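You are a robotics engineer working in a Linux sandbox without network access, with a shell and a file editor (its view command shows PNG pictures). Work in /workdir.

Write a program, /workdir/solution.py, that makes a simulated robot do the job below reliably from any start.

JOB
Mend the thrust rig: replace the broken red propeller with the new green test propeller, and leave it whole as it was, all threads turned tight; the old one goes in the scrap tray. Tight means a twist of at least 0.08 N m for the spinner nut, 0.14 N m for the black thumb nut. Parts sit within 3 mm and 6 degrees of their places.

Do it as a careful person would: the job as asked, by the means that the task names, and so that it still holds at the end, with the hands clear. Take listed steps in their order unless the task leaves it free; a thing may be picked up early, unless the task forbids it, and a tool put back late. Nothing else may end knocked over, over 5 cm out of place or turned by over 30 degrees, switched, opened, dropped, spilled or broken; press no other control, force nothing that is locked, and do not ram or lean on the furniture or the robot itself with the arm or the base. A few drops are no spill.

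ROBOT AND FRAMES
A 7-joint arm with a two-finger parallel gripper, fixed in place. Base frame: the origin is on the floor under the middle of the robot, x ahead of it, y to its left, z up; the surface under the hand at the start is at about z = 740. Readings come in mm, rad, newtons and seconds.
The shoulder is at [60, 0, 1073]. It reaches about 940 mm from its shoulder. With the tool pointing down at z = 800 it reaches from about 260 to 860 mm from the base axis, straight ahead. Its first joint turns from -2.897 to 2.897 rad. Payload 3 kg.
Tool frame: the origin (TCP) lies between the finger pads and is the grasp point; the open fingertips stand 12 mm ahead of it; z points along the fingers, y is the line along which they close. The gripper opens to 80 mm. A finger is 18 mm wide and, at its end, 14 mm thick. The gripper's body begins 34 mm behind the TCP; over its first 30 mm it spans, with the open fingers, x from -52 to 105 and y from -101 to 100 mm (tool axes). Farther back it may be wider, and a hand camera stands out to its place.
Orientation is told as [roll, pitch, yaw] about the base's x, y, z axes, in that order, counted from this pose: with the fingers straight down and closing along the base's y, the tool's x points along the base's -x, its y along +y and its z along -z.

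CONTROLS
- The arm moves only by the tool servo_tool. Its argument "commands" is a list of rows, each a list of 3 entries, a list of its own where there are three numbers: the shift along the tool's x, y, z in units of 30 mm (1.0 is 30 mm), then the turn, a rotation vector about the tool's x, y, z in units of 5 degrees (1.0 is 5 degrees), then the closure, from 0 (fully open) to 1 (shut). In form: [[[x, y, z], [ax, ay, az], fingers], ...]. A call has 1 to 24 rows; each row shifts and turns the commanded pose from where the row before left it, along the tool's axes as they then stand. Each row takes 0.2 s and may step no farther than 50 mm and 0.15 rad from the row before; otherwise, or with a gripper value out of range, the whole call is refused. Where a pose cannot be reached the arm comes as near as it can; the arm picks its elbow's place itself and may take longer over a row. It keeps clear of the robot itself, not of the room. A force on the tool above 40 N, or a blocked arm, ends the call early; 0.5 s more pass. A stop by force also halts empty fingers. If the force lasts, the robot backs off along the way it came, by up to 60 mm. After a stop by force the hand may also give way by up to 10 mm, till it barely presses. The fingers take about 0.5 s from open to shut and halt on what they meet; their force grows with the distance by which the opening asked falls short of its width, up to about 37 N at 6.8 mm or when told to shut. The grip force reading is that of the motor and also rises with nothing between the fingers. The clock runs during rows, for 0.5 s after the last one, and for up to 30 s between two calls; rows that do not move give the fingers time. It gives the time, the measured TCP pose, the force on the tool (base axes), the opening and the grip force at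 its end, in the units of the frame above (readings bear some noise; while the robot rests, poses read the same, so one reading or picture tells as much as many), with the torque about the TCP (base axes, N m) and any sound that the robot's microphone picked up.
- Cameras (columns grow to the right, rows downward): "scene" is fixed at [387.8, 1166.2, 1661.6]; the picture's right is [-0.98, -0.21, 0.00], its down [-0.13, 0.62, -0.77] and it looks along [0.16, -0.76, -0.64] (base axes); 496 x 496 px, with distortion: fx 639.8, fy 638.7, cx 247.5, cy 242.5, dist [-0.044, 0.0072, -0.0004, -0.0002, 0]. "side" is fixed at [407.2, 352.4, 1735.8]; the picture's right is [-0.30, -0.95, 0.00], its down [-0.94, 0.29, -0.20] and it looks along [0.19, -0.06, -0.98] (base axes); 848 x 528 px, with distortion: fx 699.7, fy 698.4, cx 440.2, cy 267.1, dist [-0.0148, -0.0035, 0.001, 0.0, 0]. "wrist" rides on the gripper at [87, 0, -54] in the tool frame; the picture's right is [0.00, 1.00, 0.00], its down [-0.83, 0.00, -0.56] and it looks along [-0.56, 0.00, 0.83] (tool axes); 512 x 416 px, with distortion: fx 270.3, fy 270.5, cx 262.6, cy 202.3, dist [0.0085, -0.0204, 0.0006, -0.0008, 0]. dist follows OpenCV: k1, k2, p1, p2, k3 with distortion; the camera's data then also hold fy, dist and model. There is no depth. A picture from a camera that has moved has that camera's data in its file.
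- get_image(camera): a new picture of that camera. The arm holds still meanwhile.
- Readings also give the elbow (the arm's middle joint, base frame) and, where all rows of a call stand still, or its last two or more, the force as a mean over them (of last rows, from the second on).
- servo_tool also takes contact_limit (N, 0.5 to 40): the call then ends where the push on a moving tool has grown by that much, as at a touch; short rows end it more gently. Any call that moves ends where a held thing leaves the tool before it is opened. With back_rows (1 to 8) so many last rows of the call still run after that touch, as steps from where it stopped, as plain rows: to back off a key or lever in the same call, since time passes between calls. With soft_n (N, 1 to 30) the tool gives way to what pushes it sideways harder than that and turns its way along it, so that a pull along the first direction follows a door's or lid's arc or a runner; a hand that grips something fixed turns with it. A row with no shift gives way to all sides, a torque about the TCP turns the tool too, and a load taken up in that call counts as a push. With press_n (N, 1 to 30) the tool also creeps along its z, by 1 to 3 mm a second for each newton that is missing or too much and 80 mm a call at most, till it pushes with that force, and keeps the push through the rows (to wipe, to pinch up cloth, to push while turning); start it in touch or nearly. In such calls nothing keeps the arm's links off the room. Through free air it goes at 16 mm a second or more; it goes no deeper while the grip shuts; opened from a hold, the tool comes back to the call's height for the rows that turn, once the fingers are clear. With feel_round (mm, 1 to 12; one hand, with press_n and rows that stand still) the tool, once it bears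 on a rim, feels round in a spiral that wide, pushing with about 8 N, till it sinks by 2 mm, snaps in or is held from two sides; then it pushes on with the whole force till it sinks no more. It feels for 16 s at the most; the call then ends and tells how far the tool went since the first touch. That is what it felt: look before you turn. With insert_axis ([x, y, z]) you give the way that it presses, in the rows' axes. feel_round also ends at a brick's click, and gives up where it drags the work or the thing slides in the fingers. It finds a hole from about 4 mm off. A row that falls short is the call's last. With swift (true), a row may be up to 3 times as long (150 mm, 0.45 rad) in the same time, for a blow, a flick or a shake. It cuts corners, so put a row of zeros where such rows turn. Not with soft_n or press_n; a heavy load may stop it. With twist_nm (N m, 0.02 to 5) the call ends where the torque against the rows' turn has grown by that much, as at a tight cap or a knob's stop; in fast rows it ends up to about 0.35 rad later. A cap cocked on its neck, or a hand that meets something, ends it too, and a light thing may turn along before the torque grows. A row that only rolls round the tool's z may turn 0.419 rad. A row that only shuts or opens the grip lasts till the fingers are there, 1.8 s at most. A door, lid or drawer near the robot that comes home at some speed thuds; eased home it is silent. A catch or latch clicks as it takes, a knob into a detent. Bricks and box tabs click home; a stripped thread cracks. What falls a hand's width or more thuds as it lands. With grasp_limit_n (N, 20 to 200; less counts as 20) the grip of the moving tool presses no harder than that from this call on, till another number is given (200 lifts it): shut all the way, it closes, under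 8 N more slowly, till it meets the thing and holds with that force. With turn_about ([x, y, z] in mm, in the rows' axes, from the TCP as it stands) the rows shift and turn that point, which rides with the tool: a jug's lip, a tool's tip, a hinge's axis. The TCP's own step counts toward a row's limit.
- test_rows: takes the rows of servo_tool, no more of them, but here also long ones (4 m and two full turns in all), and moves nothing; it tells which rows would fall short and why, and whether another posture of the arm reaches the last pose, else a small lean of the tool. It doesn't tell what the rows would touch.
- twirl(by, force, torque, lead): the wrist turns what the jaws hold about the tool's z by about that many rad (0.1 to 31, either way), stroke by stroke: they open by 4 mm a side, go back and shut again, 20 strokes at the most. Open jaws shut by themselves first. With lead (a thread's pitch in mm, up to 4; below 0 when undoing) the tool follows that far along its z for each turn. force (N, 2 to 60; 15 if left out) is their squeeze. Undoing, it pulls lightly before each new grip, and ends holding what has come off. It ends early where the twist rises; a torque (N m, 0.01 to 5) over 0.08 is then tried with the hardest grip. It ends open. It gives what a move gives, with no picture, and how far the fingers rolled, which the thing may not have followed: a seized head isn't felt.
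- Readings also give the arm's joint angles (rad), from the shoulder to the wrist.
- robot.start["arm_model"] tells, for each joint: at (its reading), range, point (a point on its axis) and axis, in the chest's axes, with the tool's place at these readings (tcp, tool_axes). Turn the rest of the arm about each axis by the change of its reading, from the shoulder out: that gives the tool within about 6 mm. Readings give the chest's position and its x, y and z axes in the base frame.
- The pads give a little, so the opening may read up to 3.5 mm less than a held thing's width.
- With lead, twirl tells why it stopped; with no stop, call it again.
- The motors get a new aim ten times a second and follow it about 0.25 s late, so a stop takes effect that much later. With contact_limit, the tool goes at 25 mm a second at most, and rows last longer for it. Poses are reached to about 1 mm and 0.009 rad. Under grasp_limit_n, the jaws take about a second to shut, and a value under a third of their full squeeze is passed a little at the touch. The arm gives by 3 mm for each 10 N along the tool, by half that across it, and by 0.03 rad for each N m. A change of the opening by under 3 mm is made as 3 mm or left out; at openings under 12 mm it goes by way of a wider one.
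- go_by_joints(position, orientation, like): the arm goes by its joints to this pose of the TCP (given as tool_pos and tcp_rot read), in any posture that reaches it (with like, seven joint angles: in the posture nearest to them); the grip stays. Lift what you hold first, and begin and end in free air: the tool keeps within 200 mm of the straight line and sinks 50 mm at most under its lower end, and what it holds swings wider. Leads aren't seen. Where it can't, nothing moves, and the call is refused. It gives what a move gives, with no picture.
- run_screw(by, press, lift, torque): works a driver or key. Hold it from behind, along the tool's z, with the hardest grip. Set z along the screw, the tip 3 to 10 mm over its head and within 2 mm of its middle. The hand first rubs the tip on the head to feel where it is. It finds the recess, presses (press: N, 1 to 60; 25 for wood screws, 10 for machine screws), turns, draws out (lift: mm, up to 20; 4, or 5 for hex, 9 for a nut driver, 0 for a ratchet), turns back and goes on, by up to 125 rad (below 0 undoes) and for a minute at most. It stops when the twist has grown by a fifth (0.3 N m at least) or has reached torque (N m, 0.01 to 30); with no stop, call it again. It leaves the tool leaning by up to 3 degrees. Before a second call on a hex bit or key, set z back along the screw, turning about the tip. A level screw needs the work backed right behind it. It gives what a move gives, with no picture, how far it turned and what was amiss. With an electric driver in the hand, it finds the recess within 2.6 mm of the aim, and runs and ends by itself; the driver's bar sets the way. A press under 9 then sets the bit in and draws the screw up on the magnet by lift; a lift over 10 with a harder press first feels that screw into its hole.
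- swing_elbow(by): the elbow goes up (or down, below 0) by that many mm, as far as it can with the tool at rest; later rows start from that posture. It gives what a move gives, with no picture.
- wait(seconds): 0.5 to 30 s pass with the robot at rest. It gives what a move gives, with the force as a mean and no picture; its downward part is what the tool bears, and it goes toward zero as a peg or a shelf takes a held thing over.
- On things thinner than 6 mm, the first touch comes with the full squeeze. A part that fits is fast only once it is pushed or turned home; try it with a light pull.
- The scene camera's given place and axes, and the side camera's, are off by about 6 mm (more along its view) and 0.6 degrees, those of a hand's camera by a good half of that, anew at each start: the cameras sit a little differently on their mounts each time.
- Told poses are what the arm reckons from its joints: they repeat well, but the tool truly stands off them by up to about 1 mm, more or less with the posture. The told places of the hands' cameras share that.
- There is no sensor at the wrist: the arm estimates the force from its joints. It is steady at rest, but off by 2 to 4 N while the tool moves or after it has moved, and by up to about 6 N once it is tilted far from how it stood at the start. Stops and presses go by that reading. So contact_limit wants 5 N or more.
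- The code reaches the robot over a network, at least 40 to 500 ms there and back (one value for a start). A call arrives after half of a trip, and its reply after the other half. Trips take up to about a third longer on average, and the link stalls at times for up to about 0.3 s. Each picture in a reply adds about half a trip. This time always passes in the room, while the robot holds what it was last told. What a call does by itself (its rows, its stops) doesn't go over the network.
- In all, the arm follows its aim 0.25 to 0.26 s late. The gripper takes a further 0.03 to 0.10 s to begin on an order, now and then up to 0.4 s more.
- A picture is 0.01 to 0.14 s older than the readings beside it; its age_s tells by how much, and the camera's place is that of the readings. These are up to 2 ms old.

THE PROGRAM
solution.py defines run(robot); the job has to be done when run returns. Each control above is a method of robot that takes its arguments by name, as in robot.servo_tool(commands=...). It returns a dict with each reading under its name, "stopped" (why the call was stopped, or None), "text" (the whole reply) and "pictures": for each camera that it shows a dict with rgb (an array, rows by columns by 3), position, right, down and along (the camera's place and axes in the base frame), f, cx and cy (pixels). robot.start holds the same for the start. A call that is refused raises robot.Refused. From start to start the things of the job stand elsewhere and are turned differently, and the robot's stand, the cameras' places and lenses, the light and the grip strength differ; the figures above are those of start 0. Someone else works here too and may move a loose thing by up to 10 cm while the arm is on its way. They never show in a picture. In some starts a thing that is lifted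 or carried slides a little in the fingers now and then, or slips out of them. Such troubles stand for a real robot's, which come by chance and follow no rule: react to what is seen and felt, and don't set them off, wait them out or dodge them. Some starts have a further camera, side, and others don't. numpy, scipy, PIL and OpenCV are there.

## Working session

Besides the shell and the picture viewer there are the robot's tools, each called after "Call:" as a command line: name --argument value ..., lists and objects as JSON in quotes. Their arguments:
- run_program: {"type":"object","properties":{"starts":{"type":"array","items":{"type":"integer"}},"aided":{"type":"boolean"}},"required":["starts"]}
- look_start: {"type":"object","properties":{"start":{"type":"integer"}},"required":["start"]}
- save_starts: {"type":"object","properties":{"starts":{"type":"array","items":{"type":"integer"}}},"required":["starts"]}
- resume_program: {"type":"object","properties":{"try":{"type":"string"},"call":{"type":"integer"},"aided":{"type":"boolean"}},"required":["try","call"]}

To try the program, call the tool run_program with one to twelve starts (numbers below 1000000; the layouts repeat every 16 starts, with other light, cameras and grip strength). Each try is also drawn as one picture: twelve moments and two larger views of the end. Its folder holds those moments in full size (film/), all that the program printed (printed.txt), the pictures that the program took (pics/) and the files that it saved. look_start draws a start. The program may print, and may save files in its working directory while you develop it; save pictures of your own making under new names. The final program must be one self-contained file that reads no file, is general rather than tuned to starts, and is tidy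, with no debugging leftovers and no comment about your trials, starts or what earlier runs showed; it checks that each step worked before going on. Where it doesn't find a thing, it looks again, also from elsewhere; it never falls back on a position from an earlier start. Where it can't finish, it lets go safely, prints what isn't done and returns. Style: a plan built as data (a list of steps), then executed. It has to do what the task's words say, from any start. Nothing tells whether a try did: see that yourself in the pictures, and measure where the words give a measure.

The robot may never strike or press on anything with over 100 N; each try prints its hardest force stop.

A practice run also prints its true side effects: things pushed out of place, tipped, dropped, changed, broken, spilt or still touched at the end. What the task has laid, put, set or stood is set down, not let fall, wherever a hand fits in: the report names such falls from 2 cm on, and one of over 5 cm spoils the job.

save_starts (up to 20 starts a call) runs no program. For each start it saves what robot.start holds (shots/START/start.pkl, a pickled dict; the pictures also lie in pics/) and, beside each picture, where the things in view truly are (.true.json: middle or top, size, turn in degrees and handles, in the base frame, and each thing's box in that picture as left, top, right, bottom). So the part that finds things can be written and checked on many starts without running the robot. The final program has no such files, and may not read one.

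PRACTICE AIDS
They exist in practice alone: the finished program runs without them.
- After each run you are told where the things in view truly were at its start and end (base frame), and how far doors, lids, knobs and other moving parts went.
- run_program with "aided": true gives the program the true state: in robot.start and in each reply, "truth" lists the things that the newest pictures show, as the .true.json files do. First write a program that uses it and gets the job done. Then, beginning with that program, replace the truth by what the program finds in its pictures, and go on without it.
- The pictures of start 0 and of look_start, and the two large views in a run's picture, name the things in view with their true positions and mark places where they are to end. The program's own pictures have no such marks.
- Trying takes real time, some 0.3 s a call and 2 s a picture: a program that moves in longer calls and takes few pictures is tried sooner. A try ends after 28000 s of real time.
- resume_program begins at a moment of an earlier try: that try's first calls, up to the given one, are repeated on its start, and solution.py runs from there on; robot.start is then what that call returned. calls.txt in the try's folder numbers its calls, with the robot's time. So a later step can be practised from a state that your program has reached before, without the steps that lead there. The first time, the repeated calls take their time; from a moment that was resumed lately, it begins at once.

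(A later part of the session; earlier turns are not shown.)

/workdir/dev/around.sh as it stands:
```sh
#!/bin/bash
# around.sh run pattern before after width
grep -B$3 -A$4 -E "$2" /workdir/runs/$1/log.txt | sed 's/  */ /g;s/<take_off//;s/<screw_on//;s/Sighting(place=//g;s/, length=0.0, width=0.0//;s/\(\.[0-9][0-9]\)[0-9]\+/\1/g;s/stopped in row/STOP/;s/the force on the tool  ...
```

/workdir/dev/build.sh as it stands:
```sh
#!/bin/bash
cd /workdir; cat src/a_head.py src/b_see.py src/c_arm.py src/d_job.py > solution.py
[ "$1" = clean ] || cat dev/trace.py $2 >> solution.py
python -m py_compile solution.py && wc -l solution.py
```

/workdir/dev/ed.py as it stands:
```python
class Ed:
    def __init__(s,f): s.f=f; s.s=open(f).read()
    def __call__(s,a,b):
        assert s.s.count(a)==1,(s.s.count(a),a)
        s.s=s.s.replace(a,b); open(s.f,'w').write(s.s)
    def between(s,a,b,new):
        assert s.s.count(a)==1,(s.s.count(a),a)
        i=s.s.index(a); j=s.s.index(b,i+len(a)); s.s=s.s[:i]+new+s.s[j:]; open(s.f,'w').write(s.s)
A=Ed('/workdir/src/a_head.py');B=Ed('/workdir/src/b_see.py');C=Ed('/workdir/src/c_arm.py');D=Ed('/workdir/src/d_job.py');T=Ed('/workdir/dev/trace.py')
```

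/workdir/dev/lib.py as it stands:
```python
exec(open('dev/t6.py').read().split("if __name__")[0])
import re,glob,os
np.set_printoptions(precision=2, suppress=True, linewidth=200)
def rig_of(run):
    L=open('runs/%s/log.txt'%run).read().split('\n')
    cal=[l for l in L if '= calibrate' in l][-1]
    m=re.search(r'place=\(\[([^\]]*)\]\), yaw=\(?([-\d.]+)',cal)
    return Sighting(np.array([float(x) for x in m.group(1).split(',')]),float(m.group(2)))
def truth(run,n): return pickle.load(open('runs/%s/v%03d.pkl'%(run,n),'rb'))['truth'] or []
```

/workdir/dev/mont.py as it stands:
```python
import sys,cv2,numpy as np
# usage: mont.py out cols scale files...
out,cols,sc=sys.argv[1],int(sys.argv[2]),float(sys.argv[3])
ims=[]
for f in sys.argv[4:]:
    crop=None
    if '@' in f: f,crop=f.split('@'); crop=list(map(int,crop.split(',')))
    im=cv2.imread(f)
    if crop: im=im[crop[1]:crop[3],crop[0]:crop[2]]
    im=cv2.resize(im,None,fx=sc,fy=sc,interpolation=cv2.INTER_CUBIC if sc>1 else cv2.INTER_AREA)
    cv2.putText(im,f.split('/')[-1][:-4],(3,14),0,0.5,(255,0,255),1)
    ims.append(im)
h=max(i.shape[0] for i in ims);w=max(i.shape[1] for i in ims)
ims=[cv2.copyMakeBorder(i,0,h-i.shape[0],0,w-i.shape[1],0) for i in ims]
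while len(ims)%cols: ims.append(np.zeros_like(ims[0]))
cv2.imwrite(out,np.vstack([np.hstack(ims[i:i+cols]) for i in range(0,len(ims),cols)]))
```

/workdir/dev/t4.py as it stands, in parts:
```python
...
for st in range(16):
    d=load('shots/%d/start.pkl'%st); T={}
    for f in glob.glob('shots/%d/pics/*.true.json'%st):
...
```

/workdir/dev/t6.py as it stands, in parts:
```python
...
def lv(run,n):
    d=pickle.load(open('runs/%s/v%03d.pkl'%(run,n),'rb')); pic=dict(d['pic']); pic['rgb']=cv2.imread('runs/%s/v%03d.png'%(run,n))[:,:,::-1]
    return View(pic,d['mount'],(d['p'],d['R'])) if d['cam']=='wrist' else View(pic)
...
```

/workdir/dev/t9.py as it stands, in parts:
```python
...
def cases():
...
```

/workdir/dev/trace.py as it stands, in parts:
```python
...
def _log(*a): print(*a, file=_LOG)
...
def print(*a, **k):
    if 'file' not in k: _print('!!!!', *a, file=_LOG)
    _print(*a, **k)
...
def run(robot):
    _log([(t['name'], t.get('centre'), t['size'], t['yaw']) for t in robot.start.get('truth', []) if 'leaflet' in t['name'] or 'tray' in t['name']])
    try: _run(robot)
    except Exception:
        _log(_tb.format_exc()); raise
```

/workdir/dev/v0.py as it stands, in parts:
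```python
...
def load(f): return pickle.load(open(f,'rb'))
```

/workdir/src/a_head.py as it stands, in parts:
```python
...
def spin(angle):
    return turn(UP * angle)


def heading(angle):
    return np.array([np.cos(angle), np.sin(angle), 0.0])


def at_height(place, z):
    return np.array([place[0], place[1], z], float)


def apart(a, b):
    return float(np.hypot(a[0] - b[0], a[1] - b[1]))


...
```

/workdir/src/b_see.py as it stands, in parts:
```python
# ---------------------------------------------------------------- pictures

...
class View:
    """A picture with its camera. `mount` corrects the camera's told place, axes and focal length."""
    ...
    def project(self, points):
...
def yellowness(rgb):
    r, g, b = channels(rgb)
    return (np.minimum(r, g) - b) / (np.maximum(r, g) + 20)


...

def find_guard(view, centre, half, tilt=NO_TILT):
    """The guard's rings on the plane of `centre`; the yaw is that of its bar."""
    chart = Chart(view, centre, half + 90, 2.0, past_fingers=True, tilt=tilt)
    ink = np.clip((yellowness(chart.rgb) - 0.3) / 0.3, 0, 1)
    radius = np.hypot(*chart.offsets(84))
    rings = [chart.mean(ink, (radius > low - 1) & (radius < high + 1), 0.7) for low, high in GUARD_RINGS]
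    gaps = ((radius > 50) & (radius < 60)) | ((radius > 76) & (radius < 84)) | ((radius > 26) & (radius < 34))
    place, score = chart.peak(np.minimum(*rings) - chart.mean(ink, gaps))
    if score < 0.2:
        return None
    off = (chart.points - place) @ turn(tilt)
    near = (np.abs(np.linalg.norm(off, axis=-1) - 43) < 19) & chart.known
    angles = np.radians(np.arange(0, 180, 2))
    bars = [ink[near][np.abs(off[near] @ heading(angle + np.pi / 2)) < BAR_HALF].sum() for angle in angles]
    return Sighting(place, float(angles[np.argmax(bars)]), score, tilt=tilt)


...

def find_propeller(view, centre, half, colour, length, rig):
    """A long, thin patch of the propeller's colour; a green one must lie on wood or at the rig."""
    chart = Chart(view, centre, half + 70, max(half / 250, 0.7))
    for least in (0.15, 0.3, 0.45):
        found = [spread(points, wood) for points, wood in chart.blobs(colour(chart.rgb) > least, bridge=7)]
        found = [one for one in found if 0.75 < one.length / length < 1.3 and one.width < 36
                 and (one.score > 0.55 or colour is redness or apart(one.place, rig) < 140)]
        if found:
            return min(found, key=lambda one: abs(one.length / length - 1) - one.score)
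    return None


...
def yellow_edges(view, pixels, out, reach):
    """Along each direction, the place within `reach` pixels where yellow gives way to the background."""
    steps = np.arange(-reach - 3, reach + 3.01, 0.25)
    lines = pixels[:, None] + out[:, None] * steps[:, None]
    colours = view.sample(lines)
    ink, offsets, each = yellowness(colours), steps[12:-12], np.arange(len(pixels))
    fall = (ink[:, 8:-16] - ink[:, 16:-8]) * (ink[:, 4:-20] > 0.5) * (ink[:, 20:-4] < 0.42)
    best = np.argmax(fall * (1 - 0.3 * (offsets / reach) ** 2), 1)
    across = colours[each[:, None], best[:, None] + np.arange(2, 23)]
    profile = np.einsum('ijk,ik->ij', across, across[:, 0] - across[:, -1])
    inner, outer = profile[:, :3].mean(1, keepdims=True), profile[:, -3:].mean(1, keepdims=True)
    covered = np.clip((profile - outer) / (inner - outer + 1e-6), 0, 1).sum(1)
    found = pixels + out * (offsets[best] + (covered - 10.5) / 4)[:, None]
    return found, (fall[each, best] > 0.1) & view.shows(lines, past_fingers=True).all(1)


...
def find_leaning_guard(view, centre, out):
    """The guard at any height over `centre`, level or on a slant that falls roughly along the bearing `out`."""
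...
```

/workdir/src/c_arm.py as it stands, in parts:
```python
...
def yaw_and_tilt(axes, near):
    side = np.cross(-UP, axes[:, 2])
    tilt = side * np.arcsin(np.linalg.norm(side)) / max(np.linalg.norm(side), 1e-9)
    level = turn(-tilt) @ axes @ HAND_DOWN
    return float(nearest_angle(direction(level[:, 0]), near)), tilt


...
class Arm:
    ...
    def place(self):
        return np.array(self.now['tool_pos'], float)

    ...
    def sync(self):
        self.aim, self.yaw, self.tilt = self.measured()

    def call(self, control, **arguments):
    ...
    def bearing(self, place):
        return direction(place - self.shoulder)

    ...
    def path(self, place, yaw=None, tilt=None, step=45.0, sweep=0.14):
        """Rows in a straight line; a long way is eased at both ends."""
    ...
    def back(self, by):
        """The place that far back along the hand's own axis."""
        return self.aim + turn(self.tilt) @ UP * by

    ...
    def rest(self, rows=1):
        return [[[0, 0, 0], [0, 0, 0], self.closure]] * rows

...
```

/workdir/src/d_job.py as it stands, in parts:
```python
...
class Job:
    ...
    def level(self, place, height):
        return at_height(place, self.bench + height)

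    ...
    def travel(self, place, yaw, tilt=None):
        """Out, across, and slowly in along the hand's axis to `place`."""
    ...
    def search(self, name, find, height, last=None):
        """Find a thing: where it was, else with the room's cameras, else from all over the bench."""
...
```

```bash
cd /workdir; python - <<'E'
exec(open('dev/ed.py').read())
T("for a, b in k.items() if a != 'commands')","for a, b in k.items() if np.isscalar(b))")
E
cat > dev/x7.py <<'E'

# experiment: posture
def _posture(job):
    arm = job.arm
    def show(tag):
        q = np.array(arm.now['joint angles']); _log('POST', tag, 'r %.0f z %.0f' % (apart(arm.place, arm.shoulder), arm.place[2] - 740), 'b %.2f' % arm.bearing(arm.place), q.round(2), arm.now['elbow'], 't', arm.now['t'], arm.place)
    b = 0.6
    def wind(n):
        for k in range(n):
            job.travel(job.level(arm.shoulder + heading(b - 0.6) * 440, 330), b)
            job.travel(job.level(arm.shoulder + heading(b + 0.3) * 380, 250), b + 1.5)
            job.travel(job.level(arm.shoulder + heading(b) * 700, 200), b); show('wound')
    def swing():
        try:
            r = arm.call('swing_elbow', by=200); _log('POST', [l for l in r['text'].split('\n') if 'elbow' in l or 'stop' in l]); arm.sync(); show('swung')
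        except Trouble as t: _log('POST', t)
    for r, z in ((700, 200), (560, 165), (480, 165), (400, 165)):
        wind(1)
        job.travel(job.level(arm.shoulder + heading(b) * r, z), b); show('at')
        swing(); swing()
    for r, z in ((560, 250), (480, 310)):
        wind(2)
        job.travel(job.level(arm.shoulder + heading(b) * r, z), b); show('at')
        q = arm.now['joint angles']
        like = [b, q[1], 0, q[3], 0, q[5], 0]
        r = arm.call('go_by_joints', position=arm.now['tool_pos'], orientation=arm.now['tcp_rot'], like=like); _log(r['text']); arm.sync(); show('by joints')
        job.travel(job.level(arm.shoulder + heading(b) * 700, 200), b); show('out')
PLAN = [('posture', _posture)]
E
dev/build.sh dev dev/x7.py
```

```text
1801 solution.py
```

Call:
run_program --starts '[0]' --aided true

```text
start 0: the program ran to its end; ended at 128 s after 42 calls; force stops 0; side effects: none; picture: runs/025_start0/film.png
truly, at the start (base frame, mm): green test propeller middle [540.0, 96.0, 762.0], turned -78.0 degrees; propeller guard middle [625.0, 412.0, 850.0], turned -90.0 degrees; spinner nut middle [625.0, 412.0, 826.0], turned -90.0 degrees; black thumb nut middle [625.0, 330.0, 850.0], turned -90.0 degrees; black thumb nut middle [625.0, 494.0, 850.0], turned -90.0 degrees; broken red propeller middle [634.0, 418.0, 811.0], turned -145.0 degrees; scrap tray top [686.0, 221.0, 744.0], turned 92.0 degrees; propeller peg middle [540.0, 96.0, 753.0], turned -78.0 degrees
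truly, at the end (base frame, mm): green test propeller middle [540.0, 96.0, 762.0], turned -78.0 degrees; propeller guard middle [625.0, 412.0, 850.0], turned -90.0 degrees; spinner nut middle [625.0, 412.0, 826.0], turned -90.0 degrees; black thumb nut middle [625.0, 330.0, 850.0], turned -90.0 degrees; black thumb nut middle [625.0, 494.0, 850.0], turned -90.0 degrees; broken red propeller middle [634.0, 418.0, 811.0], turned -145.0 degrees; scrap tray top [686.0, 221.0, 744.0], turned 92.0 degrees; scrap tray middle [686.0, 221.0, 755.0], turned 92.0 degrees; thrust rig leaflet middle [899.0, 291.0, 873.0], turned -97.0 degrees; timer cover middle [698.0, 642.0, 758.0], turned 0.0 degrees; timer battery middle [550.0, 640.0, 751.0], turned -82.0 degrees; propeller peg middle [540.0, 96.0, 753.0], turned -78.0 degrees
The rig is mended.
```

```bash
cd /workdir; grep -E 'POST|!!!' runs/025_start0/log.txt | cut -c1-220
```

```text
POST wound r 700 z 200 b 0.60 [ 0.68  0.6  -0.1   1.56  0.07  0.99 -0.04] [255.9, 148.3, 1287.9] t 11.8 [638.  395.  940.3]
POST at r 700 z 201 b 0.60 [ 0.68  0.6  -0.1   1.56  0.07  0.99 -0.04] [255.9, 148.3, 1287.9] t 12.8 [637.9 395.1 940.6]
POST ['elbow: [255.9, 148.3, 1287.9]']
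POST swung r 700 z 201 b 0.60 [ 0.68  0.6  -0.1   1.56  0.07  0.99 -0.04] [255.9, 148.3, 1287.9] t 13.7 [637.9 395.1 940.6]
POST ['elbow: [255.9, 148.3, 1287.9]']
POST swung r 700 z 201 b 0.60 [ 0.68  0.6  -0.1   1.56  0.07  0.99 -0.04] [255.9, 148.3, 1287.9] t 14.5 [637.9 395.1 940.6]
POST wound r 699 z 198 b 0.60 [ 0.52  0.6   0.09  1.56 -0.06  0.99  0.04] [269.1, 129.0, 1288.1] t 27.3 [637.3 394.  938.3]
POST at r 560 z 165 b 0.60 [ 0.49  0.27  0.11  2.18 -0.04  0.69  0.02] [199.9, 85.0, 1355.9] t 29.3 [522.8 315.5 905.3]
POST ['elbow: [200.2, 85.1, 1355.0]']
POST swung r 560 z 165 b 0.60 [ 0.49  0.27  0.11  2.18 -0.04  0.69  0.02] [200.2, 85.1, 1355.0] t 30.2 [522.9 315.6 905.2]
POST ['elbow: [200.2, 85.1, 1355.0]']
POST swung r 560 z 165 b 0.60 [ 0.49  0.27  0.11  2.18 -0.04  0.69  0.02] [200.2, 85.1, 1355.0] t 31.1 [522.8 315.6 905.2]
POST wound r 701 z 199 b 0.60 [ 0.68  0.6  -0.1   1.54  0.07  1.   -0.04] [257.1, 149.0, 1286.0] t 43.2 [637.9 397.2 939.3]
POST at r 479 z 164 b 0.60 [ 0.7   0.08 -0.1   2.47  0.02  0.59 -0.02] [145.9, 62.0, 1382.1] t 45.9 [455.9 270.3 904.1]
POST ['elbow: [145.9, 62.0, 1382.1]']
POST swung r 480 z 164 b 0.60 [ 0.7   0.08 -0.1   2.47  0.02  0.59 -0.02] [145.9, 62.0, 1382.1] t 46.7 [456.  270.4 904. ]
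POST ['elbow: [145.9, 62.0, 1382.1]']
POST swung r 480 z 164 b 0.60 [ 0.7   0.08 -0.1   2.47  0.02  0.59 -0.02] [145.9, 62.0, 1382.1] t 47.6 [456.  270.4 904.1]
POST wound r 700 z 199 b 0.60 [ 0.82  0.61 -0.26  1.55  0.18  1.   -0.11] [244.9, 165.1, 1284.9] t 59.6 [636.7 396.4 938.7]
POST at r 400 z 165 b 0.60 [ 0.87 -0.13 -0.28  2.72 -0.06  0.55  0.04] [101.9, 13.9, 1397.0] t 62.8 [389.8 226.9 904.7]
POST ['elbow: [101.9, 13.9, 1397.0]']
POST swung r 401 z 165 b 0.60 [ 0.87 -0.13 -0.28  2.72 -0.06  0.55  0.04] [101.9, 13.9, 1397.0] t 63.7 [390.  226.9 904.8]
POST ['elbow: [101.9, 13.9, 1397.0]']
POST swung r 401 z 165 b 0.60 [ 0.87 -0.13 -0.28  2.72 -0.06  0.55  0.04] [101.9, 13.9, 1397.0] t 64.6 [390.  226.9 904.8]
POST wound r 700 z 200 b 0.60 [ 1.01  0.66 -0.52  1.54  0.36  1.04 -0.2 ] [228.0, 192.0, 1277.0] t 76.6 [637.  396.3 939.7]
POST wound r 699 z 198 b 0.60 [ 1.14  0.72 -0.69  1.54  0.5   1.07 -0.28] [215.1, 211.0, 1267.9] t 89.3 [637.2 395.  938.4]
POST at r 560 z 250 b 0.60 [ 1.48  0.21 -0.91  2.12  0.21  0.91 -0.14] [135.1, 109.1, 1371.9] t 91.3 [522.3 316.4 990.5]
POST by joints r 560 z 251 b 0.60 [ 0.55  0.13  0.06  2.12 -0.01  0.9   0.01] [162.0, 67.8, 1376.1] t 93.8 [521.9 316.7 990.9]
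POST out r 701 z 200 b 0.60 [ 0.56  0.6   0.05  1.55 -0.04  0.99  0.03] [267.0, 134.0, 1288.1] t 95.7 [638.6 395.1 939.9]
POST wound r 700 z 201 b 0.60 [ 0.66  0.59 -0.08  1.56  0.06  0.99 -0.03] [256.8, 145.0, 1289.1] t 108.6 [637.2 395.1 940.8]
POST wound r 700 z 200 b 0.60 [ 0.78  0.61 -0.22  1.56  0.15  1.   -0.09] [248.0, 160.0, 1287.0] t 121.3 [638.4 394.1 940.4]
POST at r 480 z 310 b 0.60 [ 0.83 -0.18 -0.22  2.33 -0.05  0.99  0.04] [88.1, 4.0, 1398.1] t 124.1 [ 455.7  271.5 1049.9]
POST by joints r 480 z 309 b 0.60 [ 0.6  -0.18  0.    2.33  0.    0.99  0.  ] [80.9, 15.0, 1399.0] t 125.4 [ 456.   271.4 1049.3]
POST out r 699 z 200 b 0.60 [ 0.59  0.59  0.02  1.56 -0.01  0.99  0.  ] [263.0, 137.1, 1289.0] t 128.2 [637.1 394.8 939.8]
!!!! The rig is mended.
```

```bash
cd /workdir; python - <<'E'
exec(open('dev/ed.py').read())
C("yaw_and_tilt(self.axes, joints[0] - joints[6]))","yaw_and_tilt(self.axes, joints[0] + joints[2] - joints[6]))")
C("""    def settle(self, place, yaw, tilt, within""","""    def square_elbow(self):
        \"\"\"In free air: bring the elbow back over the line from the shoulder to the hand, if it has drifted aside.\"\"\"
        joints, aim = np.array(self.now['joint angles']), self.aim
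        if abs(joints[2]) > 0.25:
            self.run(self.path(self.back(50)) + self.rest())
            joints[[0, 2, 4, 6]] = self.bearing(aim), 0, 0, self.bearing(aim) - self.yaw
            with suppress(Trouble):
                self.call('go_by_joints', position=self.now['tool_pos'], orientation=self.now['tcp_rot'],
                          like=joints.tolist())
            yaw, tilt = self.yaw, self.tilt
            self.sync()
            self.run(self.path(aim, yaw, tilt) + self.rest())

    def settle(self, place, yaw, tilt, within""")
A("from dataclasses import dataclass\n","from contextlib import suppress\nfrom dataclasses import dataclass\n")
D("""        arm.run(rows + arm.path(over, yaw, tilt) + arm.rest())
""","""        arm.run(rows + arm.path(over, yaw, tilt) + arm.rest())
        arm.square_elbow()
""")
E
cat dev/t9.py; echo -----; cat dev/t8.py; echo ----; cat dev/t6.py | head -30
```

```text
exec(open('dev/lib.py').read()); exec(open('src/c_arm.py').read())
def cases():
    for d in sorted(glob.glob('runs/01[67]_*')+glob.glob('runs/023_*')):
        L=open(d+'/log.txt').read().split('\n'); seen={}
        for i,l in enumerate(L):
            if '= locate_guard' in l:
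                v=[x for x in L[max(i-3,0):i] if ' look<' in x]
                if not v: continue
                w=v[-1].split(); kind=w[3].split('<')[1]
                num=[float(x) for x in re.findall(r'-?\d+\.?\d*(?:e-?\d+)?',l.split('locate_guard')[1])]
                key=(kind,num[2]>800)
                if key in seen: continue
                seen[key]=1
                U,_,V=np.linalg.svd(np.array(num[3:12]).reshape(3,3))
                yield d[5:],int(w[2][1:]),kind,np.array(num[:3]),U@V,num[12]
if __name__=='__main__':
    for run,n,kind,p,R,sh in cases():
        if sh>0.55: continue
        v=lv(run,n); px,out=silhouette(v,p,R,guard_outline())
        ins=yellowness(v.sample((px-out*1.5)[None]))[0]; o=yellowness(v.sample((px+out*3)[None]))[0]
        print(run,n,kind,round(p[2]),'share',sh,'in',np.percentile(ins,[20,50,80]),'out',np.percentile(o,[20,50,80]))
-----
exec(open('dev/lib.py').read()); exec(open('src/c_arm.py').read())
import time
from multiprocessing import Pool
def one(run):
    L=open('runs/%s/log.txt'%run).read().split('\n'); rig=rig_of(run); out=[]
    away=nearest_angle(rig.yaw+np.pi/2,np.arctan2(rig.place[1],rig.place[0]-60),np.pi)
    ov=[int(l.split()[2][1:]) for l in L if 'look<overview' in l]
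    names=[(l.split()[1:-3]) for l in L if l.startswith('DROPAT')]
    foot=at_height(rig.place,rig.place[2]-99); loc=lambda p:(spin(-away)@(np.array(p,float)-foot)).round()
    for l0,l1 in zip(L,L[1:]):
        pass
    idx=[i for i,l in enumerate(L) if l.startswith('DROPAT')]
    for i in idx:
        name=' '.join(L[i].split()[1:-3])
        b=[int(l.split()[2][1:]) for l in L[:i] if 'look<overview' in l][-1]; a=[int(l.split()[2][1:]) for l in L[i:] if 'look<overview' in l][0]
        T0,T1=truth(run,b),truth(run,a)+truth(run,a+1)
        if 'nut' in name:
            key=name.split()[-2]
            ign=np.concatenate([fill([(0,0,0,0,10,0,21)],np.array(t['centre'])-UP*10) for t in T0 if 'nut' in t['name']])
            f=find_changes(lv(run,b),lv(run,a),foot+UP*10,ign)
            new=[t for t in T1 if key in t['name'] and all(np.linalg.norm(np.array(t['centre'])-u['centre'])>5 for u in T0 if key in u['name'])]
            out.append('%s %s true %s found %s'%(run[4:],name[:7],sorted(set(str(loc(t['centre'])) for t in new)),[(loc(o.place)[:2],round(o.score,2)) for o in f]))
        elif name=='guard':
            t=[t for t in T1 if 'guard' in t['name']][0]; t0=time.time()
            s=find_leaning_guard(lv(run,a),foot-heading(away)*70,away+np.pi)
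            out.append('%s GUARD true %s tilt %s yaw %s found %s %.1fs'%(run[4:],loc(t['centre']),t['tilt'],t['yaw'],s and (loc(s.place+turn(s.tilt)@UP*11-UP*3),np.degrees(s.tilt).round(),round(np.degrees(s.yaw)),round(s.score,2)),time.time()-t0))
    return out
if __name__=='__main__':
    for o in Pool(5).map(one,sorted(r[5:] for r in glob.glob('runs/020_*'))): print('\n'.join(o).replace('array','').replace('np.float64',''))
----
exec(open('src/a_head.py').read()); exec(open('src/b_see.py').read())
import pickle,sys
def lv(run,n):
    d=pickle.load(open('runs/%s/v%03d.pkl'%(run,n),'rb')); pic=dict(d['pic']); pic['rgb']=cv2.imread('runs/%s/v%03d.png'%(run,n))[:,:,::-1]
    return View(pic,d['mount'],(d['p'],d['R'])) if d['cam']=='wrist' else View(pic)
if __name__=='__main__':
    out=[]
    for run,rig in (('015_start26',(337,678)),('015_start14',(725,412))):
        row=[];bare=None
        for n in (8,9,10):
            c=Chart(lv(run,n),np.array([*rig,741.]),520,4.0); w=ndimage.binary_closing(wooden(c))
            if n<10: bare=w if bare is None else bare|w
            im=(c.rgb*c.known[...,None]).astype(np.uint8); im[w]=im[w]//2+np.array([0,0,100],np.uint8); row.append(im)
        row.append(np.repeat((bare*255).astype(np.uint8)[...,None],3,-1)); out.append(np.hstack(row)[::-1])
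    cv2.imwrite('view/bare.png',cv2.resize(np.vstack(out)[:,:,::-1],None,fx=1.5,fy=1.5))
```

```bash
cd /workdir; cat > dev/t10.py <<'E'
exec(open('dev/t9.py').read().split("if __name__")[0])
from multiprocessing import Pool
src=open('src/b_see.py').read()
def one(c):
    run,n,kind,p,R,sh=c; v=lv(run,n); out=[]
    for ins,o in ((0.5,0.42),(0.4,0.35),(0.33,0.3),(0.3,0.4),(0.28,0.28)):
        g=dict(globals()); exec(src.replace('> 0.5) * (ink[:, 20:-4] < 0.42)','> %s) * (ink[:, 20:-4] < %s)'%(ins,o)),g)
        q,S,s=g['locate_guard'](v,p+[2,-2,0],spin(0.03)@R,[5,5,0.3],[0.005,0.005,0.1]); out.append((s,apart(q,p)))
    return run,n,kind,round(p[2]),sh,np.array(out)
if __name__=='__main__':
    res=Pool(2).map(one,list(cases()))
    for kind in set((r[2],r[3]>800) for r in res):
        a=np.array([r[5] for r in res if (r[2],r[3]>800)==kind])
        print(kind,len(a),'min share',a[:,:,0].min(0),'med',np.median(a[:,:,0],0),'shift med',np.median(a[:,:,1],0),'max',a[:,:,1].max(0))
    for r in sorted(res,key=lambda r:r[5][2,0])[:8]: print(r[:5],r[5].T.ravel())
E
time python dev/t10.py
```

```text
('pick_guard', True) 33 min share [0.65 0.92 0.92 0.92 0.92] med [0.77 0.94 0.94 0.94 0.94] shift med [0.01 0.02 0.02 0.02 0.02] max [0.03 0.05 0.05 0.05 0.05]
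('sight_post', True) 36 min share [0.73 0.74 0.73 0.74 0.74] med [0.78 0.79 0.79 0.8  0.78] shift med [0.04 0.05 0.05 0.05 0.05] max [0.11 0.14 0.13 0.14 0.13]
('check_guard', True) 25 min share [0.91 0.94 0.94 0.94 0.94] med [0.96 0.97 0.97 0.97 0.97] shift med [0.01 0.02 0.02 0.02 0.02] max [0.02 0.07 0.07 0.07 0.07]
('pick_guard', False) 28 min share [0.36 0.72 0.76 0.76 0.75] med [0.49 0.8  0.8  0.8  0.8 ] shift med [0.04 0.1  0.1  0.1  0.1 ] max [0.08 0.2  0.2  0.2  0.2 ]
('mount_guard', True) 25 min share [0.36 0.72 0.72 0.73 0.71] med [0.57 0.75 0.75 0.76 0.74] shift med [0.01 0.03 0.04 0.04 0.04] max [0.07 0.12 0.12 0.12 0.11]
('016_start11', 76, 'mount_guard', 886, 0.3860294117647059) [0.38 0.72 0.72 0.73 0.72 0.01 0.07 0.07 0.07 0.07]
('016_start5', 71, 'mount_guard', 886, 0.5919117647058824) [0.59 0.72 0.72 0.73 0.71 0.01 0.04 0.04 0.04 0.04]
('017_start15', 15, 'sight_post', 840, 0.7316176470588235) [0.74 0.74 0.73 0.74 0.74 0.01 0.01 0.   0.   0.  ]
('023_start3', 123, 'mount_guard', 868, 0.33088235294117646) [0.36 0.72 0.73 0.74 0.72 0.07 0.04 0.04 0.04 0.05]
('016_start26', 14, 'sight_post', 840, 0.7316176470588235) [0.73 0.74 0.74 0.74 0.74 0.06 0.06 0.06 0.06 0.06]
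('017_start11', 84, 'mount_guard', 871, 0.35294117647058826) [0.36 0.74 0.74 0.74 0.73 0.01 0.03 0.04 0.04 0.04]
('016_start2', 92, 'mount_guard', 884, 0.6066176470588235) [0.61 0.74 0.74 0.75 0.73 0.01 0.02 0.02 0.02 0.02]
('017_start7', 74, 'mount_guard', 871, 0.5404411764705882) [0.54 0.75 0.74 0.76 0.73 0.01 0.03 0.04 0.04 0.04]
real	0m20.013s
user	0m38.807s
sys	0m0.422s
```

```bash
cd /workdir; ls shots | wc -l; python - <<'E'
exec(open('dev/ed.py').read())
B("(ink[:, 4:-20] > 0.5) * (ink[:, 20:-4] < 0.42)","(ink[:, 4:-20] > 0.32) * (ink[:, 20:-4] < 0.35)")
E
cat > dev/t11.py <<'E'
exec(open('dev/t9.py').read().split("if __name__")[0])
from multiprocessing import Pool
src=open('src/b_see.py').read()
ramps=((0.3,0.3),(0.26,0.24),(0.22,0.23),(0.18,0.25))
G=[]
for a,b in ramps:
    g=dict(globals()); exec(re.sub(r'np.clip\(\(yellowness\(chart.rgb\) - [\d.]+\) / [\d.]+','np.clip((yellowness(chart.rgb) - %s) / %s'%(a,b),src).replace('score < 0.2:','score < -9:'),g); G.append(g)
def one(c):
    run,n,kind,p,R,sh=c; v=lv(run,n); out=[]
    for g in G:
        s=g['find_guard'](v,p+[10,-10,3],60); out.append((s.score,apart(s.place,p)))
    return run,n,kind,round(p[2]),sh,np.array(out)
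def two(d):
    st=pickle.load(open(d+'/start.pkl','rb')); res=[]
    import json
    for cam in ('scene','side'):
        if cam not in st['pictures']: continue
        T=json.load(open(glob.glob(d+'/pics/*%s.true.json'%cam)[0])); T=T['things'] if isinstance(T,dict) else T
        t=[t for t in T if 'guard' in t['name']]
        if not t: continue
        p=at_height(t[0]['centre'],842); v=View(st['pictures'][cam]); out=[]
        for g in G:
            s=g['find_guard'](v,at_height(st['tool_pos'],842),600); out.append((s.score,apart(s.place,p)))
        res.append((d,0,cam,900,0,np.array(out)))
    return res
if __name__=='__main__':
    P=Pool(2); res=P.map(one,list(cases()))+sum(P.map(two,glob.glob('shots/*')),[])
    for kind in set((r[2],r[3]>800) for r in res):
        a=np.array([r[5] for r in res if (r[2],r[3]>800)==kind])
        print(kind,len(a),'min score',a[:,:,0].min(0),'p10',np.percentile(a[:,:,0],10,axis=0),'med',np.median(a[:,:,0],0),'err>25',(a[:,:,1]>25).sum(0))
E
time python dev/t11.py
```

```text
16
('pick_guard', True) 33 min score [0.47 0.62 0.67 0.68] p10 [0.49 0.65 0.7  0.69] med [0.54 0.69 0.73 0.73] err>25 [0 0 0 0]
('scene', True) 16 min score [0.42 0.64 0.66 0.64] p10 [0.45 0.66 0.71 0.68] med [0.52 0.72 0.76 0.73] err>25 [0 0 0 0]
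('mount_guard', True) 25 min score [0.33 0.5  0.56 0.55] p10 [0.34 0.51 0.57 0.56] med [0.38 0.54 0.58 0.58] err>25 [0 0 0 0]
('check_guard', True) 25 min score [0.59 0.74 0.77 0.72] p10 [0.6  0.74 0.77 0.73] med [0.64 0.76 0.78 0.78] err>25 [0 0 0 0]
('pick_guard', False) 28 min score [0.09 0.14 0.15 0.14] p10 [0.4  0.6  0.69 0.7 ] med [0.45 0.67 0.76 0.77] err>25 [1 1 1 1]
('sight_post', True) 36 min score [0.52 0.64 0.65 0.62] p10 [0.54 0.65 0.66 0.63] med [0.57 0.67 0.67 0.65] err>25 [0 0 0 0]
('side', True) 16 min score [0.36 0.6  0.76 0.78] p10 [0.39 0.63 0.76 0.79] med [0.45 0.69 0.8  0.82] err>25 [0 0 0 0]
real	0m32.390s
user	0m58.106s
sys	0m3.815s
```

```bash
cd /workdir; python - <<'E'
exec(open('dev/ed.py').read())
B("np.clip((yellowness(chart.rgb) - 0.3) / 0.3, 0, 1)","np.clip((yellowness(chart.rgb) - 0.22) / 0.23, 0, 1)")
B("    if score < 0.2:\n        return None\n    off = (chart.points","    if score < 0.3:\n        return None\n    off = (chart.points")
E
time python dev/t8.py | grep GUARD; dev/around.sh 023_start14 'DROPAT guard' 2 40 230 | grep -v "= find_guard None" | head -50
```

```text
start0 GUARD true [-88.  10.  23.] tilt 11 yaw -97.0 found (([-89.,  11.,  24.]), ([-5., -9.,  0.]), 83, (0.99)) 5.5s
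start1 GUARD true [-79.   1.  41.] tilt 28 yaw -93.0 found (([-80.,   1.,  42.]), ([ -1., -28.,   0.]), 87, (0.91)) 5.8s
start12 GUARD true [-77.   2.  42.] tilt 29 yaw -88.0 found (([-77.,   2.,  43.]), ([  0., -28.,   0.]), 92, (1.0)) 5.8s
start13 GUARD true [-84. -11.  34.] tilt 21 yaw -82.0 found (([-84., -11.,  35.]), ([  4., -20.,   0.]), 97, (0.94)) 5.5s
start14 GUARD true [-93.  11.  23.] tilt 11 yaw -88.0 found (([-93.,  11.,  25.]), ([ -1., -10.,   0.]), 92, (1.0)) 5.5s
start26 GUARD true [-57.  -9.  42.] tilt 29 yaw -51.0 found (([-57., -10.,  43.]), ([ 24., -16.,   0.]), 127, (0.97)) 5.3s
start3 GUARD true [-85.  10.  34.] tilt 21 yaw -94.0 found (([-85.,  10.,  35.]), ([ -2., -20.,   0.]), 86, (0.96)) 5.3s
start5 GUARD true [-57.  -3.  42.] tilt 29 yaw -107.0 found (([-58.,  -4.,  43.]), ([  4., -29.,   0.]), 71, (0.99)) 4.8s
start6 GUARD true [-127.    7.   18.] tilt 7 yaw -84.0 found (([-127.,    7.,   19.]), ([ 1., -7.,  0.]), 96, (0.88)) 4.7s
start9 GUARD true [-118.    0.   25.] tilt 12 yaw -90.0 found (([-119.,    0.,   26.]), ([  0., -12.,   0.]), 90, (0.98)) 4.7s
 559 1161.1 cut<carry<_dropping [724.4 412.3 888.7] y1.57 [-0.4 0. ] F [2.7 2.8 3.2] Tz 0.03 op 21.3 g 0.0 
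 560 1162.7 cut<carry<_dropping [724.8 412. 887.9] y1.57 [-0.4 0. ] F [3.6 2.4 2.9] Tz 0.01 op 0.0 g 32.1 
DROPAT guard in [ -0. 0. 147.]
!!!! put the guard on its posts: the guard slipped from the fingers
 561 1162.7 v113 look wrist [('green tes', [726, 412, 811], -86, 2), ('spinner n', [725, 412, 826], -121, 0)]
 562 1164.8 recover [724.8 412. 887.9] y1.57 [-0.4 0. ] F [3.7 2.4 2.9] Tz 0.01 op 30.0 g 0.1 
 563 1166.4 recover conta=20 [724.6 412.1 905.2] y1.57 [-0.4 0.1] F [0.8 2. 0.9] Tz -0.12 op 30.0 g 0.0 
 564 1167.6 travel<pick_guard<hold [725.4 411.9 906.3] y1.57 [0.1 0.1] F [1.7 2.3 1.2] Tz -0.01 op 30.0 g 0.1 
 565 1167.6 v114 look<pick_guard<hold wrist [('green tes', [726, 412, 811], -86, 2), ('spinner n', [725, 412, 826], -121, 0)]
 = locate_guard (([725.28, 413.17, 837.49]), ([[-0.01, -1. , 0.05], [ 0.99, -0. , 0.13], [-0.13, 0.05, 0.99]]), (0.05))
!!!! put the guard on its posts: the guard does not show clearly
 566 1167.6 v115 look wrist [('green tes', [726, 412, 811], -86, 2), ('spinner n', [725, 412, 826], -121, 0)]
 567 1169.9 recover [725.3 411.8 906.2] y1.57 [ 0.1 -0.4] F [1.5 3.1 1. ] Tz -0.04 op 38.1 g 0.1 
 568 1171.0 recover conta=20 [725.3 411.8 906.1] y1.57 [ 0.1 -0.4] F [1.5 3.3 1.2] Tz -0.04 op 38.1 g 0.0 
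 569 1174.2 travel<look_at<confirm [553.6 394.2 931. ] y0.68 [0.1 0.1] F [1.7 2.4 3.2] Tz -0.02 op 38.1 g 0.1 
 570 1174.2 v116 look<look_at<confirm wrist 
 571 1176.0 overviews<find_fallen<seek [553.6 394.3 930.9] y0.68 [0.1 0.1] F [1.6 2.4 3.1] Tz -0.01 op 80.1 g 0.1 
 572 1178.8 travel<overviews<find_fallen [636. 411.2 915.8] y0.00 [-0.1 0.4] F [2.3 1.6 1.7] Tz -0.03 op 80.1 g 0.0 
 573 1178.8 v117 look<overviews<find_fallen wrist [('green tes', [726, 412, 811], -86, 2), ('spinner n', [725, 412, 826], -121, 0)]
 = find_leaning_guard None
 574 1184.0 travel<overviews<find_fallen [ 554.3 412. 1070.3] y-0.01 [ 0.2 -0.3] F [2.6 1.3 0.4] Tz -0.03 op 80.1 g 0.0 
 575 1184.0 v118 look<overviews<find_fallen wrist 
 = find_leaning_guard None
 576 1184.0 v119 look<hints<search side 
 577 1184.0 v120 look<hints<search scene 
 578 1191.1 travel<lookouts<hints [ 467.9 252.4 1050.8] y0.56 [-0.2 -0.2] F [2.9 3.1 2.3] Tz 0.16 op 80.1 g 0.1 
 579 1191.1 v121 look<lookouts<hints wrist [('black thu', [513, 252, 746], -180, 0)]
 580 1194.8 travel<lookouts<hints [ 539.1 1.6 1050.2] y0.00 [-0.1 0.2] F [2.2 2.8 1. ] Tz 0.00 op 80.1 g 0.0 
 581 1194.8 v122 look<lookouts<hints wrist 
 582 1200.1 travel<lookouts<hints [ 276.2 429.6 1051.5] y1.10 [ 0.4 -0.1] F [0.6 1.4 1.3] Tz 0.17 op 80.1 g 0.2 
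 583 1200.1 v123 look<lookouts<hints wrist 
 584 1204.2 travel<lookouts<hints [ 587.4 325.8 1050.6] y0.55 [0.2 0.2] F [3.2 3.4 0.3] Tz 0.06 op 80.1 g 0.0 
 585 1204.2 v124 look<lookouts<hints wrist 
 586 1208.4 travel<lookouts<hints [ 678.5 33. 1052.8] y0.05 [-0.5 -0.1] F [2.4 2.4 2.3] Tz -0.05 op 80.1 g 0.0 
 587 1208.4 v125 look<lookouts<hints wrist 
real	0m16.587s
user	0m30.712s
sys	0m1.357s
```

```bash
cd /workdir; python dev/mont.py view/m.png 3 1 runs/023_start14/v114.png runs/023_start14/v117.png runs/023_start14/v118.png; python - <<'E'
exec(open('dev/lib.py').read()); exec(open('src/c_arm.py').read())
run='023_start14'; rig=rig_of(run); away=0.0; foot=at_height(rig.place,rig.place[2]-99)
print([t for t in truth(run,118) if 'guard' in t['name']])
for n in (117,118): print(find_leaning_guard(lv(run,n),foot-heading(away)*70,away+np.pi))
E
```

```text
[{'name': 'propeller guard', 'centre': [676.0, 416.0, 792.0], 'size': [182.0, 137.0, 22.0], 'yaw': -82.0, 'tilt': 39, 'foot_top_z': [740.0, 843.0]}]
Sighting(place=array([682.4 , 416.64, 787.01]), yaw=1.7159238058618813, score=np.float64(0.9411764705882353), length=0.0, width=0.0, tilt=array([ 0.1 , -0.68,  0.  ]), eye=None)
Sighting(place=array([682.09, 416.79, 787.13]), yaw=1.720131948766191, score=np.float64(0.9669117647058824), length=0.0, width=0.0, tilt=array([ 0.11, -0.68,  0.  ]), eye=None)
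```

View /workdir/view/m.png

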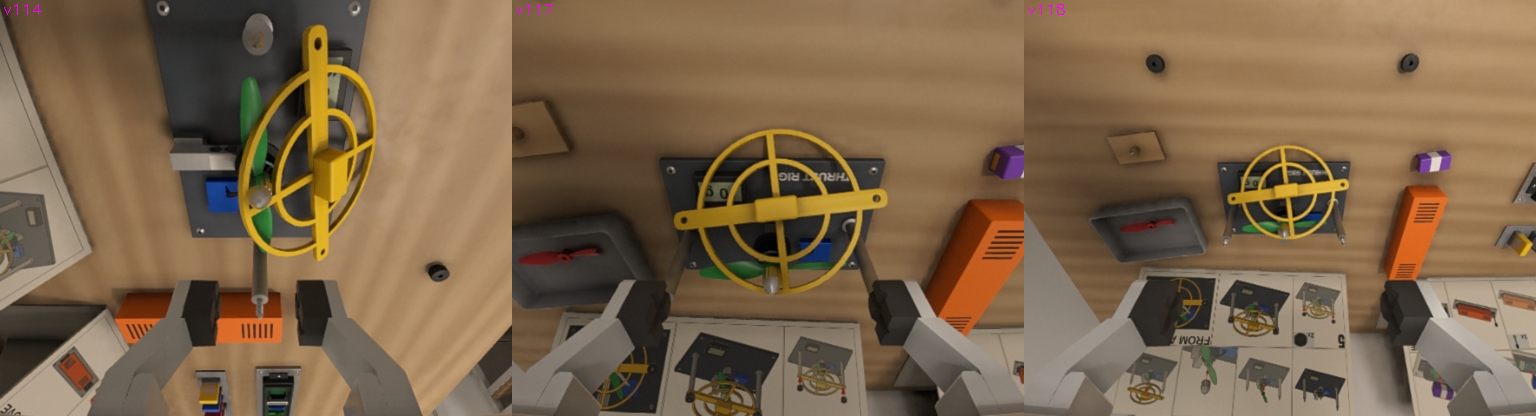

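```bash
cd /workdir; cat > dev/t12.py <<'E'
exec(open('dev/lib.py').read()); exec(open('src/c_arm.py').read())
from multiprocessing import Pool
src=open('src/b_see.py').read()
G=[]
for k,w in ((1.0,36),(2.0,30),(2.5,30),(3.5,30)):
    g=dict(globals()); s=re.sub(r'np.maximum\(g, b\) - ([\d.]+ \* )?np.abs\(g - b\)','np.maximum(g, b) - %s * np.abs(g - b)'%k,src); s=re.sub(r'one.width < \d+\n','one.width < %d\n'%w,s); exec(s,g); G.append(g)
def one(run):
    L=open('runs/%s/log.txt'%run).read().split('\n'); rig=rig_of(run); out=[]
    for l in L:
        w=l.split()
        if len(w)>4 and w[4]=='wrist' and re.search('overview|blades_on|scrap|seek_tray|confirm',w[3]):
            n=int(w[2][1:]); t=[t for t in truth(run,n) if 'red' in t['name']]
            v=lv(run,n)
            if not t or apart(t[0]['centre'],v.tool[0])>260: continue
            p=np.array(t[0]['centre'],float); px=v.project(p)
            if not(60<px[0]<450 and 40<px[1]<v.last_row-40): continue
            r=[]
            for g in G:
                s=g['find_propeller'](v,at_height(v.tool[0]+ (p-v.tool[0])*0.5,p[2]),160,g['redness'],104,rig.place); r.append(-1 if s is None else apart(s.place,p))
            out.append((run,n,w[3],round(p[2]),r))
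    return out
if __name__=='__main__':
    res=sum(Pool(2).map(one,[d[5:] for d in sorted(glob.glob('runs/020_*')+glob.glob('runs/023_*'))]),[])
    a=np.array([r[4] for r in res]); print(len(a),'none',(a<0).sum(0),'wrong',(a>20).sum(0))
    for r in res:
        if r[3]<800 and (min(r[4])<0 or max(r[4])>20): print(r[:4],np.array(r[4]).round())
E
time python dev/t12.py
```

```text
136 none [33 36 36 36] wrong [7 0 0 0]
('020_start1', 50, 'look<overview<drop', 745) [-1 -1 -1 -1]
('020_start1', 52, 'look<overview<<module>', 745) [-1 -1 -1 -1]
('020_start5', 41, 'look<overview<drop', 748) [234.   2.   2.   3.]
('020_start5', 43, 'look<overview<<module>', 748) [235.   2.   2.   3.]
('020_start5', 50, 'look<overview<drop', 748) [236.   2.   2.   3.]
('020_start5', 52, 'look<overview<<module>', 748) [236.   2.   2.   3.]
('020_start5', 58, 'look<overview<drop', 744) [240.   6.   6.   7.]
('020_start6', 58, 'look<overview<drop', 744) [265.  -1.  -1.  -1.]
('020_start9', 50, 'look<overview<drop', 744) [245.  -1.  -1.  -1.]
('020_start9', 52, 'look<overview<<module>', 744) [ 1. -1. -1. -1.]
('020_start9', 58, 'look<overview<drop', 745) [-1 -1 -1 -1]
real	0m29.425s
user	0m45.436s
sys	0m9.145s
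```

```bash
cd /workdir; python - <<'E'
exec(open('dev/ed.py').read())
B("(r - np.maximum(g, b) - np.abs(g - b))","(r - np.maximum(g, b) - 2.5 * np.abs(g - b))")
B("one.width < 36","one.width < 30")
E
dev/around.sh 023_start3 'not where it was seen' 9 1 220; echo; dev/around.sh 023_start0 'not where it was seen' 7 1 220; echo; dev/around.sh 023_start4 'did not get the far' 22 3 220
```

```text
 458 885.8 touch<feel_top<centre_nut [397.8 321.7 771.1] y0.76 [-0. -0.2] F [-0.8 0.1 6.3] Tz 0.08 op 0.0 g 32.6 
 459 886.7 touch<feel_top<centre_nut [398. 321.3 771.4] y0.76 [-0.1 -0.1] F [-0.2 0.6 2. ] Tz 0.04 op 0.0 g 32.3 
 = touch 771.1
 460 889.3 rise<feel_top<centre_nut [397.5 321. 905.4] y0.76 [-0.1 -0.1] F [-0.1 -0.3 -0.9] Tz -0.10 op 0.0 g 32.2 
 = feel_top 759.1
 461 893.2 travel<look_at<come_close [402.7 312.3 906. ] y2.04 [ 0.1 -0.2] F [-0.7 -0.6 -0.1] Tz 0.03 op 0.0 g 33.1 
 462 897.6 creep<travel<look_at conta=12 [402.7 312. 815.2] y2.04 [ 0. -0.3] F [ 0.7 -0.2 1.6] Tz 0.07 op 0.0 g 32.6 
 463 897.6 v097 look<look_at<come_close wrist [('spinner n', [405, 323, 747], 69, 121)]
 = find_nuts [([405.05, 319.57, 755.8 ]), yaw=2.15, score=(1.0), length=(19.68), width=(15.11))]
!!!! screw the spinner nut on tight: the spinner nut is not where it was seen
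 464 897.6 v098 look wrist [('spinner n', [405, 323, 747], 69, 121)]
--
 474 922.1 touch<feel_top<centre_nut [398.4 321.9 771.1] y0.76 [0.2 0.2] F [-1.5 -0.8 6. ] Tz 0.10 op 0.0 g 32.7 
 475 923.0 touch<feel_top<centre_nut [398.4 322.2 771.1] y0.76 [0.1 0.1] F [-0.4 -1. 3.8] Tz 0.09 op 0.0 g 32.2 
 = touch 771.1
 476 925.6 rise<feel_top<centre_nut [397.9 321.6 905.9] y0.76 [0. 0.2] F [ 0.2 -1.1 -1.6] Tz -0.12 op 0.0 g 32.4 
 = feel_top 759.1
 477 929.5 travel<look_at<come_close [403.3 311.6 905.9] y2.05 [-0.4 -0.1] F [-0.9 -1.1 -1.4] Tz -0.16 op 0.0 g 32.7 
 478 933.9 creep<travel<look_at conta=12 [403.3 311.3 815.6] y2.04 [-0.4 -0.1] F [0.2 0.2 0.7] Tz -0.01 op 0.0 g 32.6 
 479 933.9 v100 look<look_at<come_close wrist [('spinner n', [406, 323, 747], 69, 121)]
 = find_nuts [([405.28, 319.79, 755.8 ]), yaw=2.27, score=(1.0), length=(19.58), width=(15.41))]
!!!! screw the spinner nut on tight: the spinner nut is not where it was seen
 480 933.9 v101 look wrist [('spinner n', [406, 323, 747], 69, 121)]

 481 865.8 travel<look_at<confirm [362.4 238.4 931.1] y0.67 [ 0. -0.2] F [-0.7 1.1 -0.5] Tz 0.23 op 28.8 g 0.1 
 482 865.8 v105 look<look_at<confirm wrist 
 = find_nuts [([381.94, 254.61, 756. ]), yaw=-3.00, score=(1.0), length=(12.02), width=(9.74))]
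 483 870.8 travel<look_at<come_close [387.6 245.7 906.1] y2.15 [-0.1 -0.1] F [-0.9 1.5 0.1] Tz 0.19 op 28.8 g 0.0 
 484 875.2 creep<travel<look_at conta=12 [387.8 245.2 816. ] y2.15 [ 0. -0.] F [-0.1 -0.2 -0.3] Tz 0.23 op 28.8 g 0.0 
 485 875.2 v106 look<look_at<come_close wrist 
 = find_nuts [([419.68, 206.03, 756. ]), yaw=2.25, score=(1.0), length=(9.82), width=(7.56))]
!!!! screw the spinner nut on tight: the spinner nut is not where it was seen
 486 875.2 v107 look wrist 

 605 1251.4 feel_top<tighten [674.9 379. 884.8] y3.89 [ 0.2 -0. ] F [ 0.3 -1.3 -1. ] Tz -0.16 op 0.0 g 35.6 
 606 1252.4 rise<travel<feel_top [674.7 378.9 905.4] y3.89 [ 0.2 -0. ] F [ 0.2 -1. -2.6] Tz -0.09 op 0.0 g 35.8 
 607 1253.6 travel<feel_top<tighten [674.8 379. 905.5] y3.89 [ 0.2 -0. ] F [-0.3 -1.3 -1.9] Tz -0.08 op 0.0 g 35.4 
 608 1255.8 creep<travel<feel_top conta=12 [675.2 379.1 877.8] y3.89 [ 0.1 -0.1] F [ 0.1 -2. -1.1] Tz -0.01 op 0.0 g 35.5 
 609 1259.4 touch<feel_top<tighten conta=5 [675.3 378.9 868.7] y3.89 [ 0.2 -0. ] F [-0.6 -1.1 2.4] Tz 0.02 op 0.0 g 35.8 STOP 14: (contact)
 610 1260.7 touch<feel_top<tighten [675.5 378.9 868.7] y3.89 [ 0.1 -0.1] F [-1. -1.5 5.6] Tz 0.03 op 0.0 g 35.5 
 611 1261.7 touch<feel_top<tighten [675.4 378.9 868.7] y3.89 [ 0.1 -0.1] F [-0.7 -1.4 4.5] Tz 0.04 op 0.0 g 35.4 
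 = touch 868.7
 612 1263.3 rise<feel_top<tighten [675. 378.6 905.4] y3.89 [ 0.2 -0. ] F [ 0.4 -2.4 -1.5] Tz 0.01 op 0.0 g 35.4 
 = feel_top 856.7
#### screw the far thumb nut on tight t=1263
 613 1268.0 travel<look_at<confirm [395.6 294.8 931.1] y0.73 [-0.1 -0.1] F [ 0.7 -1.6 -1.7] Tz 0.14 op 0.0 g 35.4 
 614 1268.0 v115 look<look_at<confirm wrist [('black thu', [415, 314, 746], -85, 0)]
 = find_nuts [([415.52, 313.79, 748.8 ]), yaw=0.86, score=(1.0), length=(21.80), width=(19.52))]
 615 1273.3 travel<look_at<come_close [420.3 304.4 906.1] y2.09 [-0.4 0.2] F [ 0.9 -2.9 -2. ] Tz -0.01 op 0.0 g 35.7 
 616 1277.9 creep<travel<look_at conta=12 [420.8 305. 816.6] y2.09 [-0.5 0.1] F [ 0.1 -2.1 -0.4] Tz 0.00 op 0.0 g 35.2 
 617 1277.9 v116 look<look_at<come_close wrist [('black thu', [415, 314, 746], -85, 0)]
 = find_nuts [([415.89, 313.32, 748.8 ]), yaw=2.15, score=(1.0), length=(28.56), width=(20.24))]
 618 1280.1 centre_nut<start_thread [416.3 312.8 773.2] y2.09 [-0.1 -0.1] F [-0.4 -3.2 -1.6] Tz 0.16 op 43.7 g 0.0 
 619 1281.9 creep<centre_nut<start_thread conta=12 [415.1 313.2 754.9] y2.09 [-0.1 -0.1] F [-0.1 -2. -1.3] Tz 0.12 op 43.7 g 0.1 
 620 1283.5 settle<centre_nut<start_thread [416.5 313.3 754.7] y2.09 [-0.1 -0.1] F [-0.7 -2.4 -1.4] Tz 0.02 op 43.7 g 0.0 
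 621 1286.5 grip<shut_on<centre_nut grasp=20 [416.5 313.3 754.6] y2.09 [-0.1 -0.1] F [-0.7 -2.4 -1.4] Tz 0.03 op 0.0 g 0.0 
!!!! screw the far thumb nut on tight: the jaws did not get the far thumb nut
 622 1286.5 v117 look wrist 
 623 1288.3 recover [416.5 313.3 754.6] y2.09 [-0.1 -0.1] F [-0.8 -2.4 -1.4] Tz 0.03 op 30.1 g 0.1 
 624 1293.8 recover conta=20 [416.3 312.9 872.3] y2.09 [-0.1 -0.1] F [-0.3 -1.8 -2.6] Tz -0.08 op 30.1 g 0.1 
```

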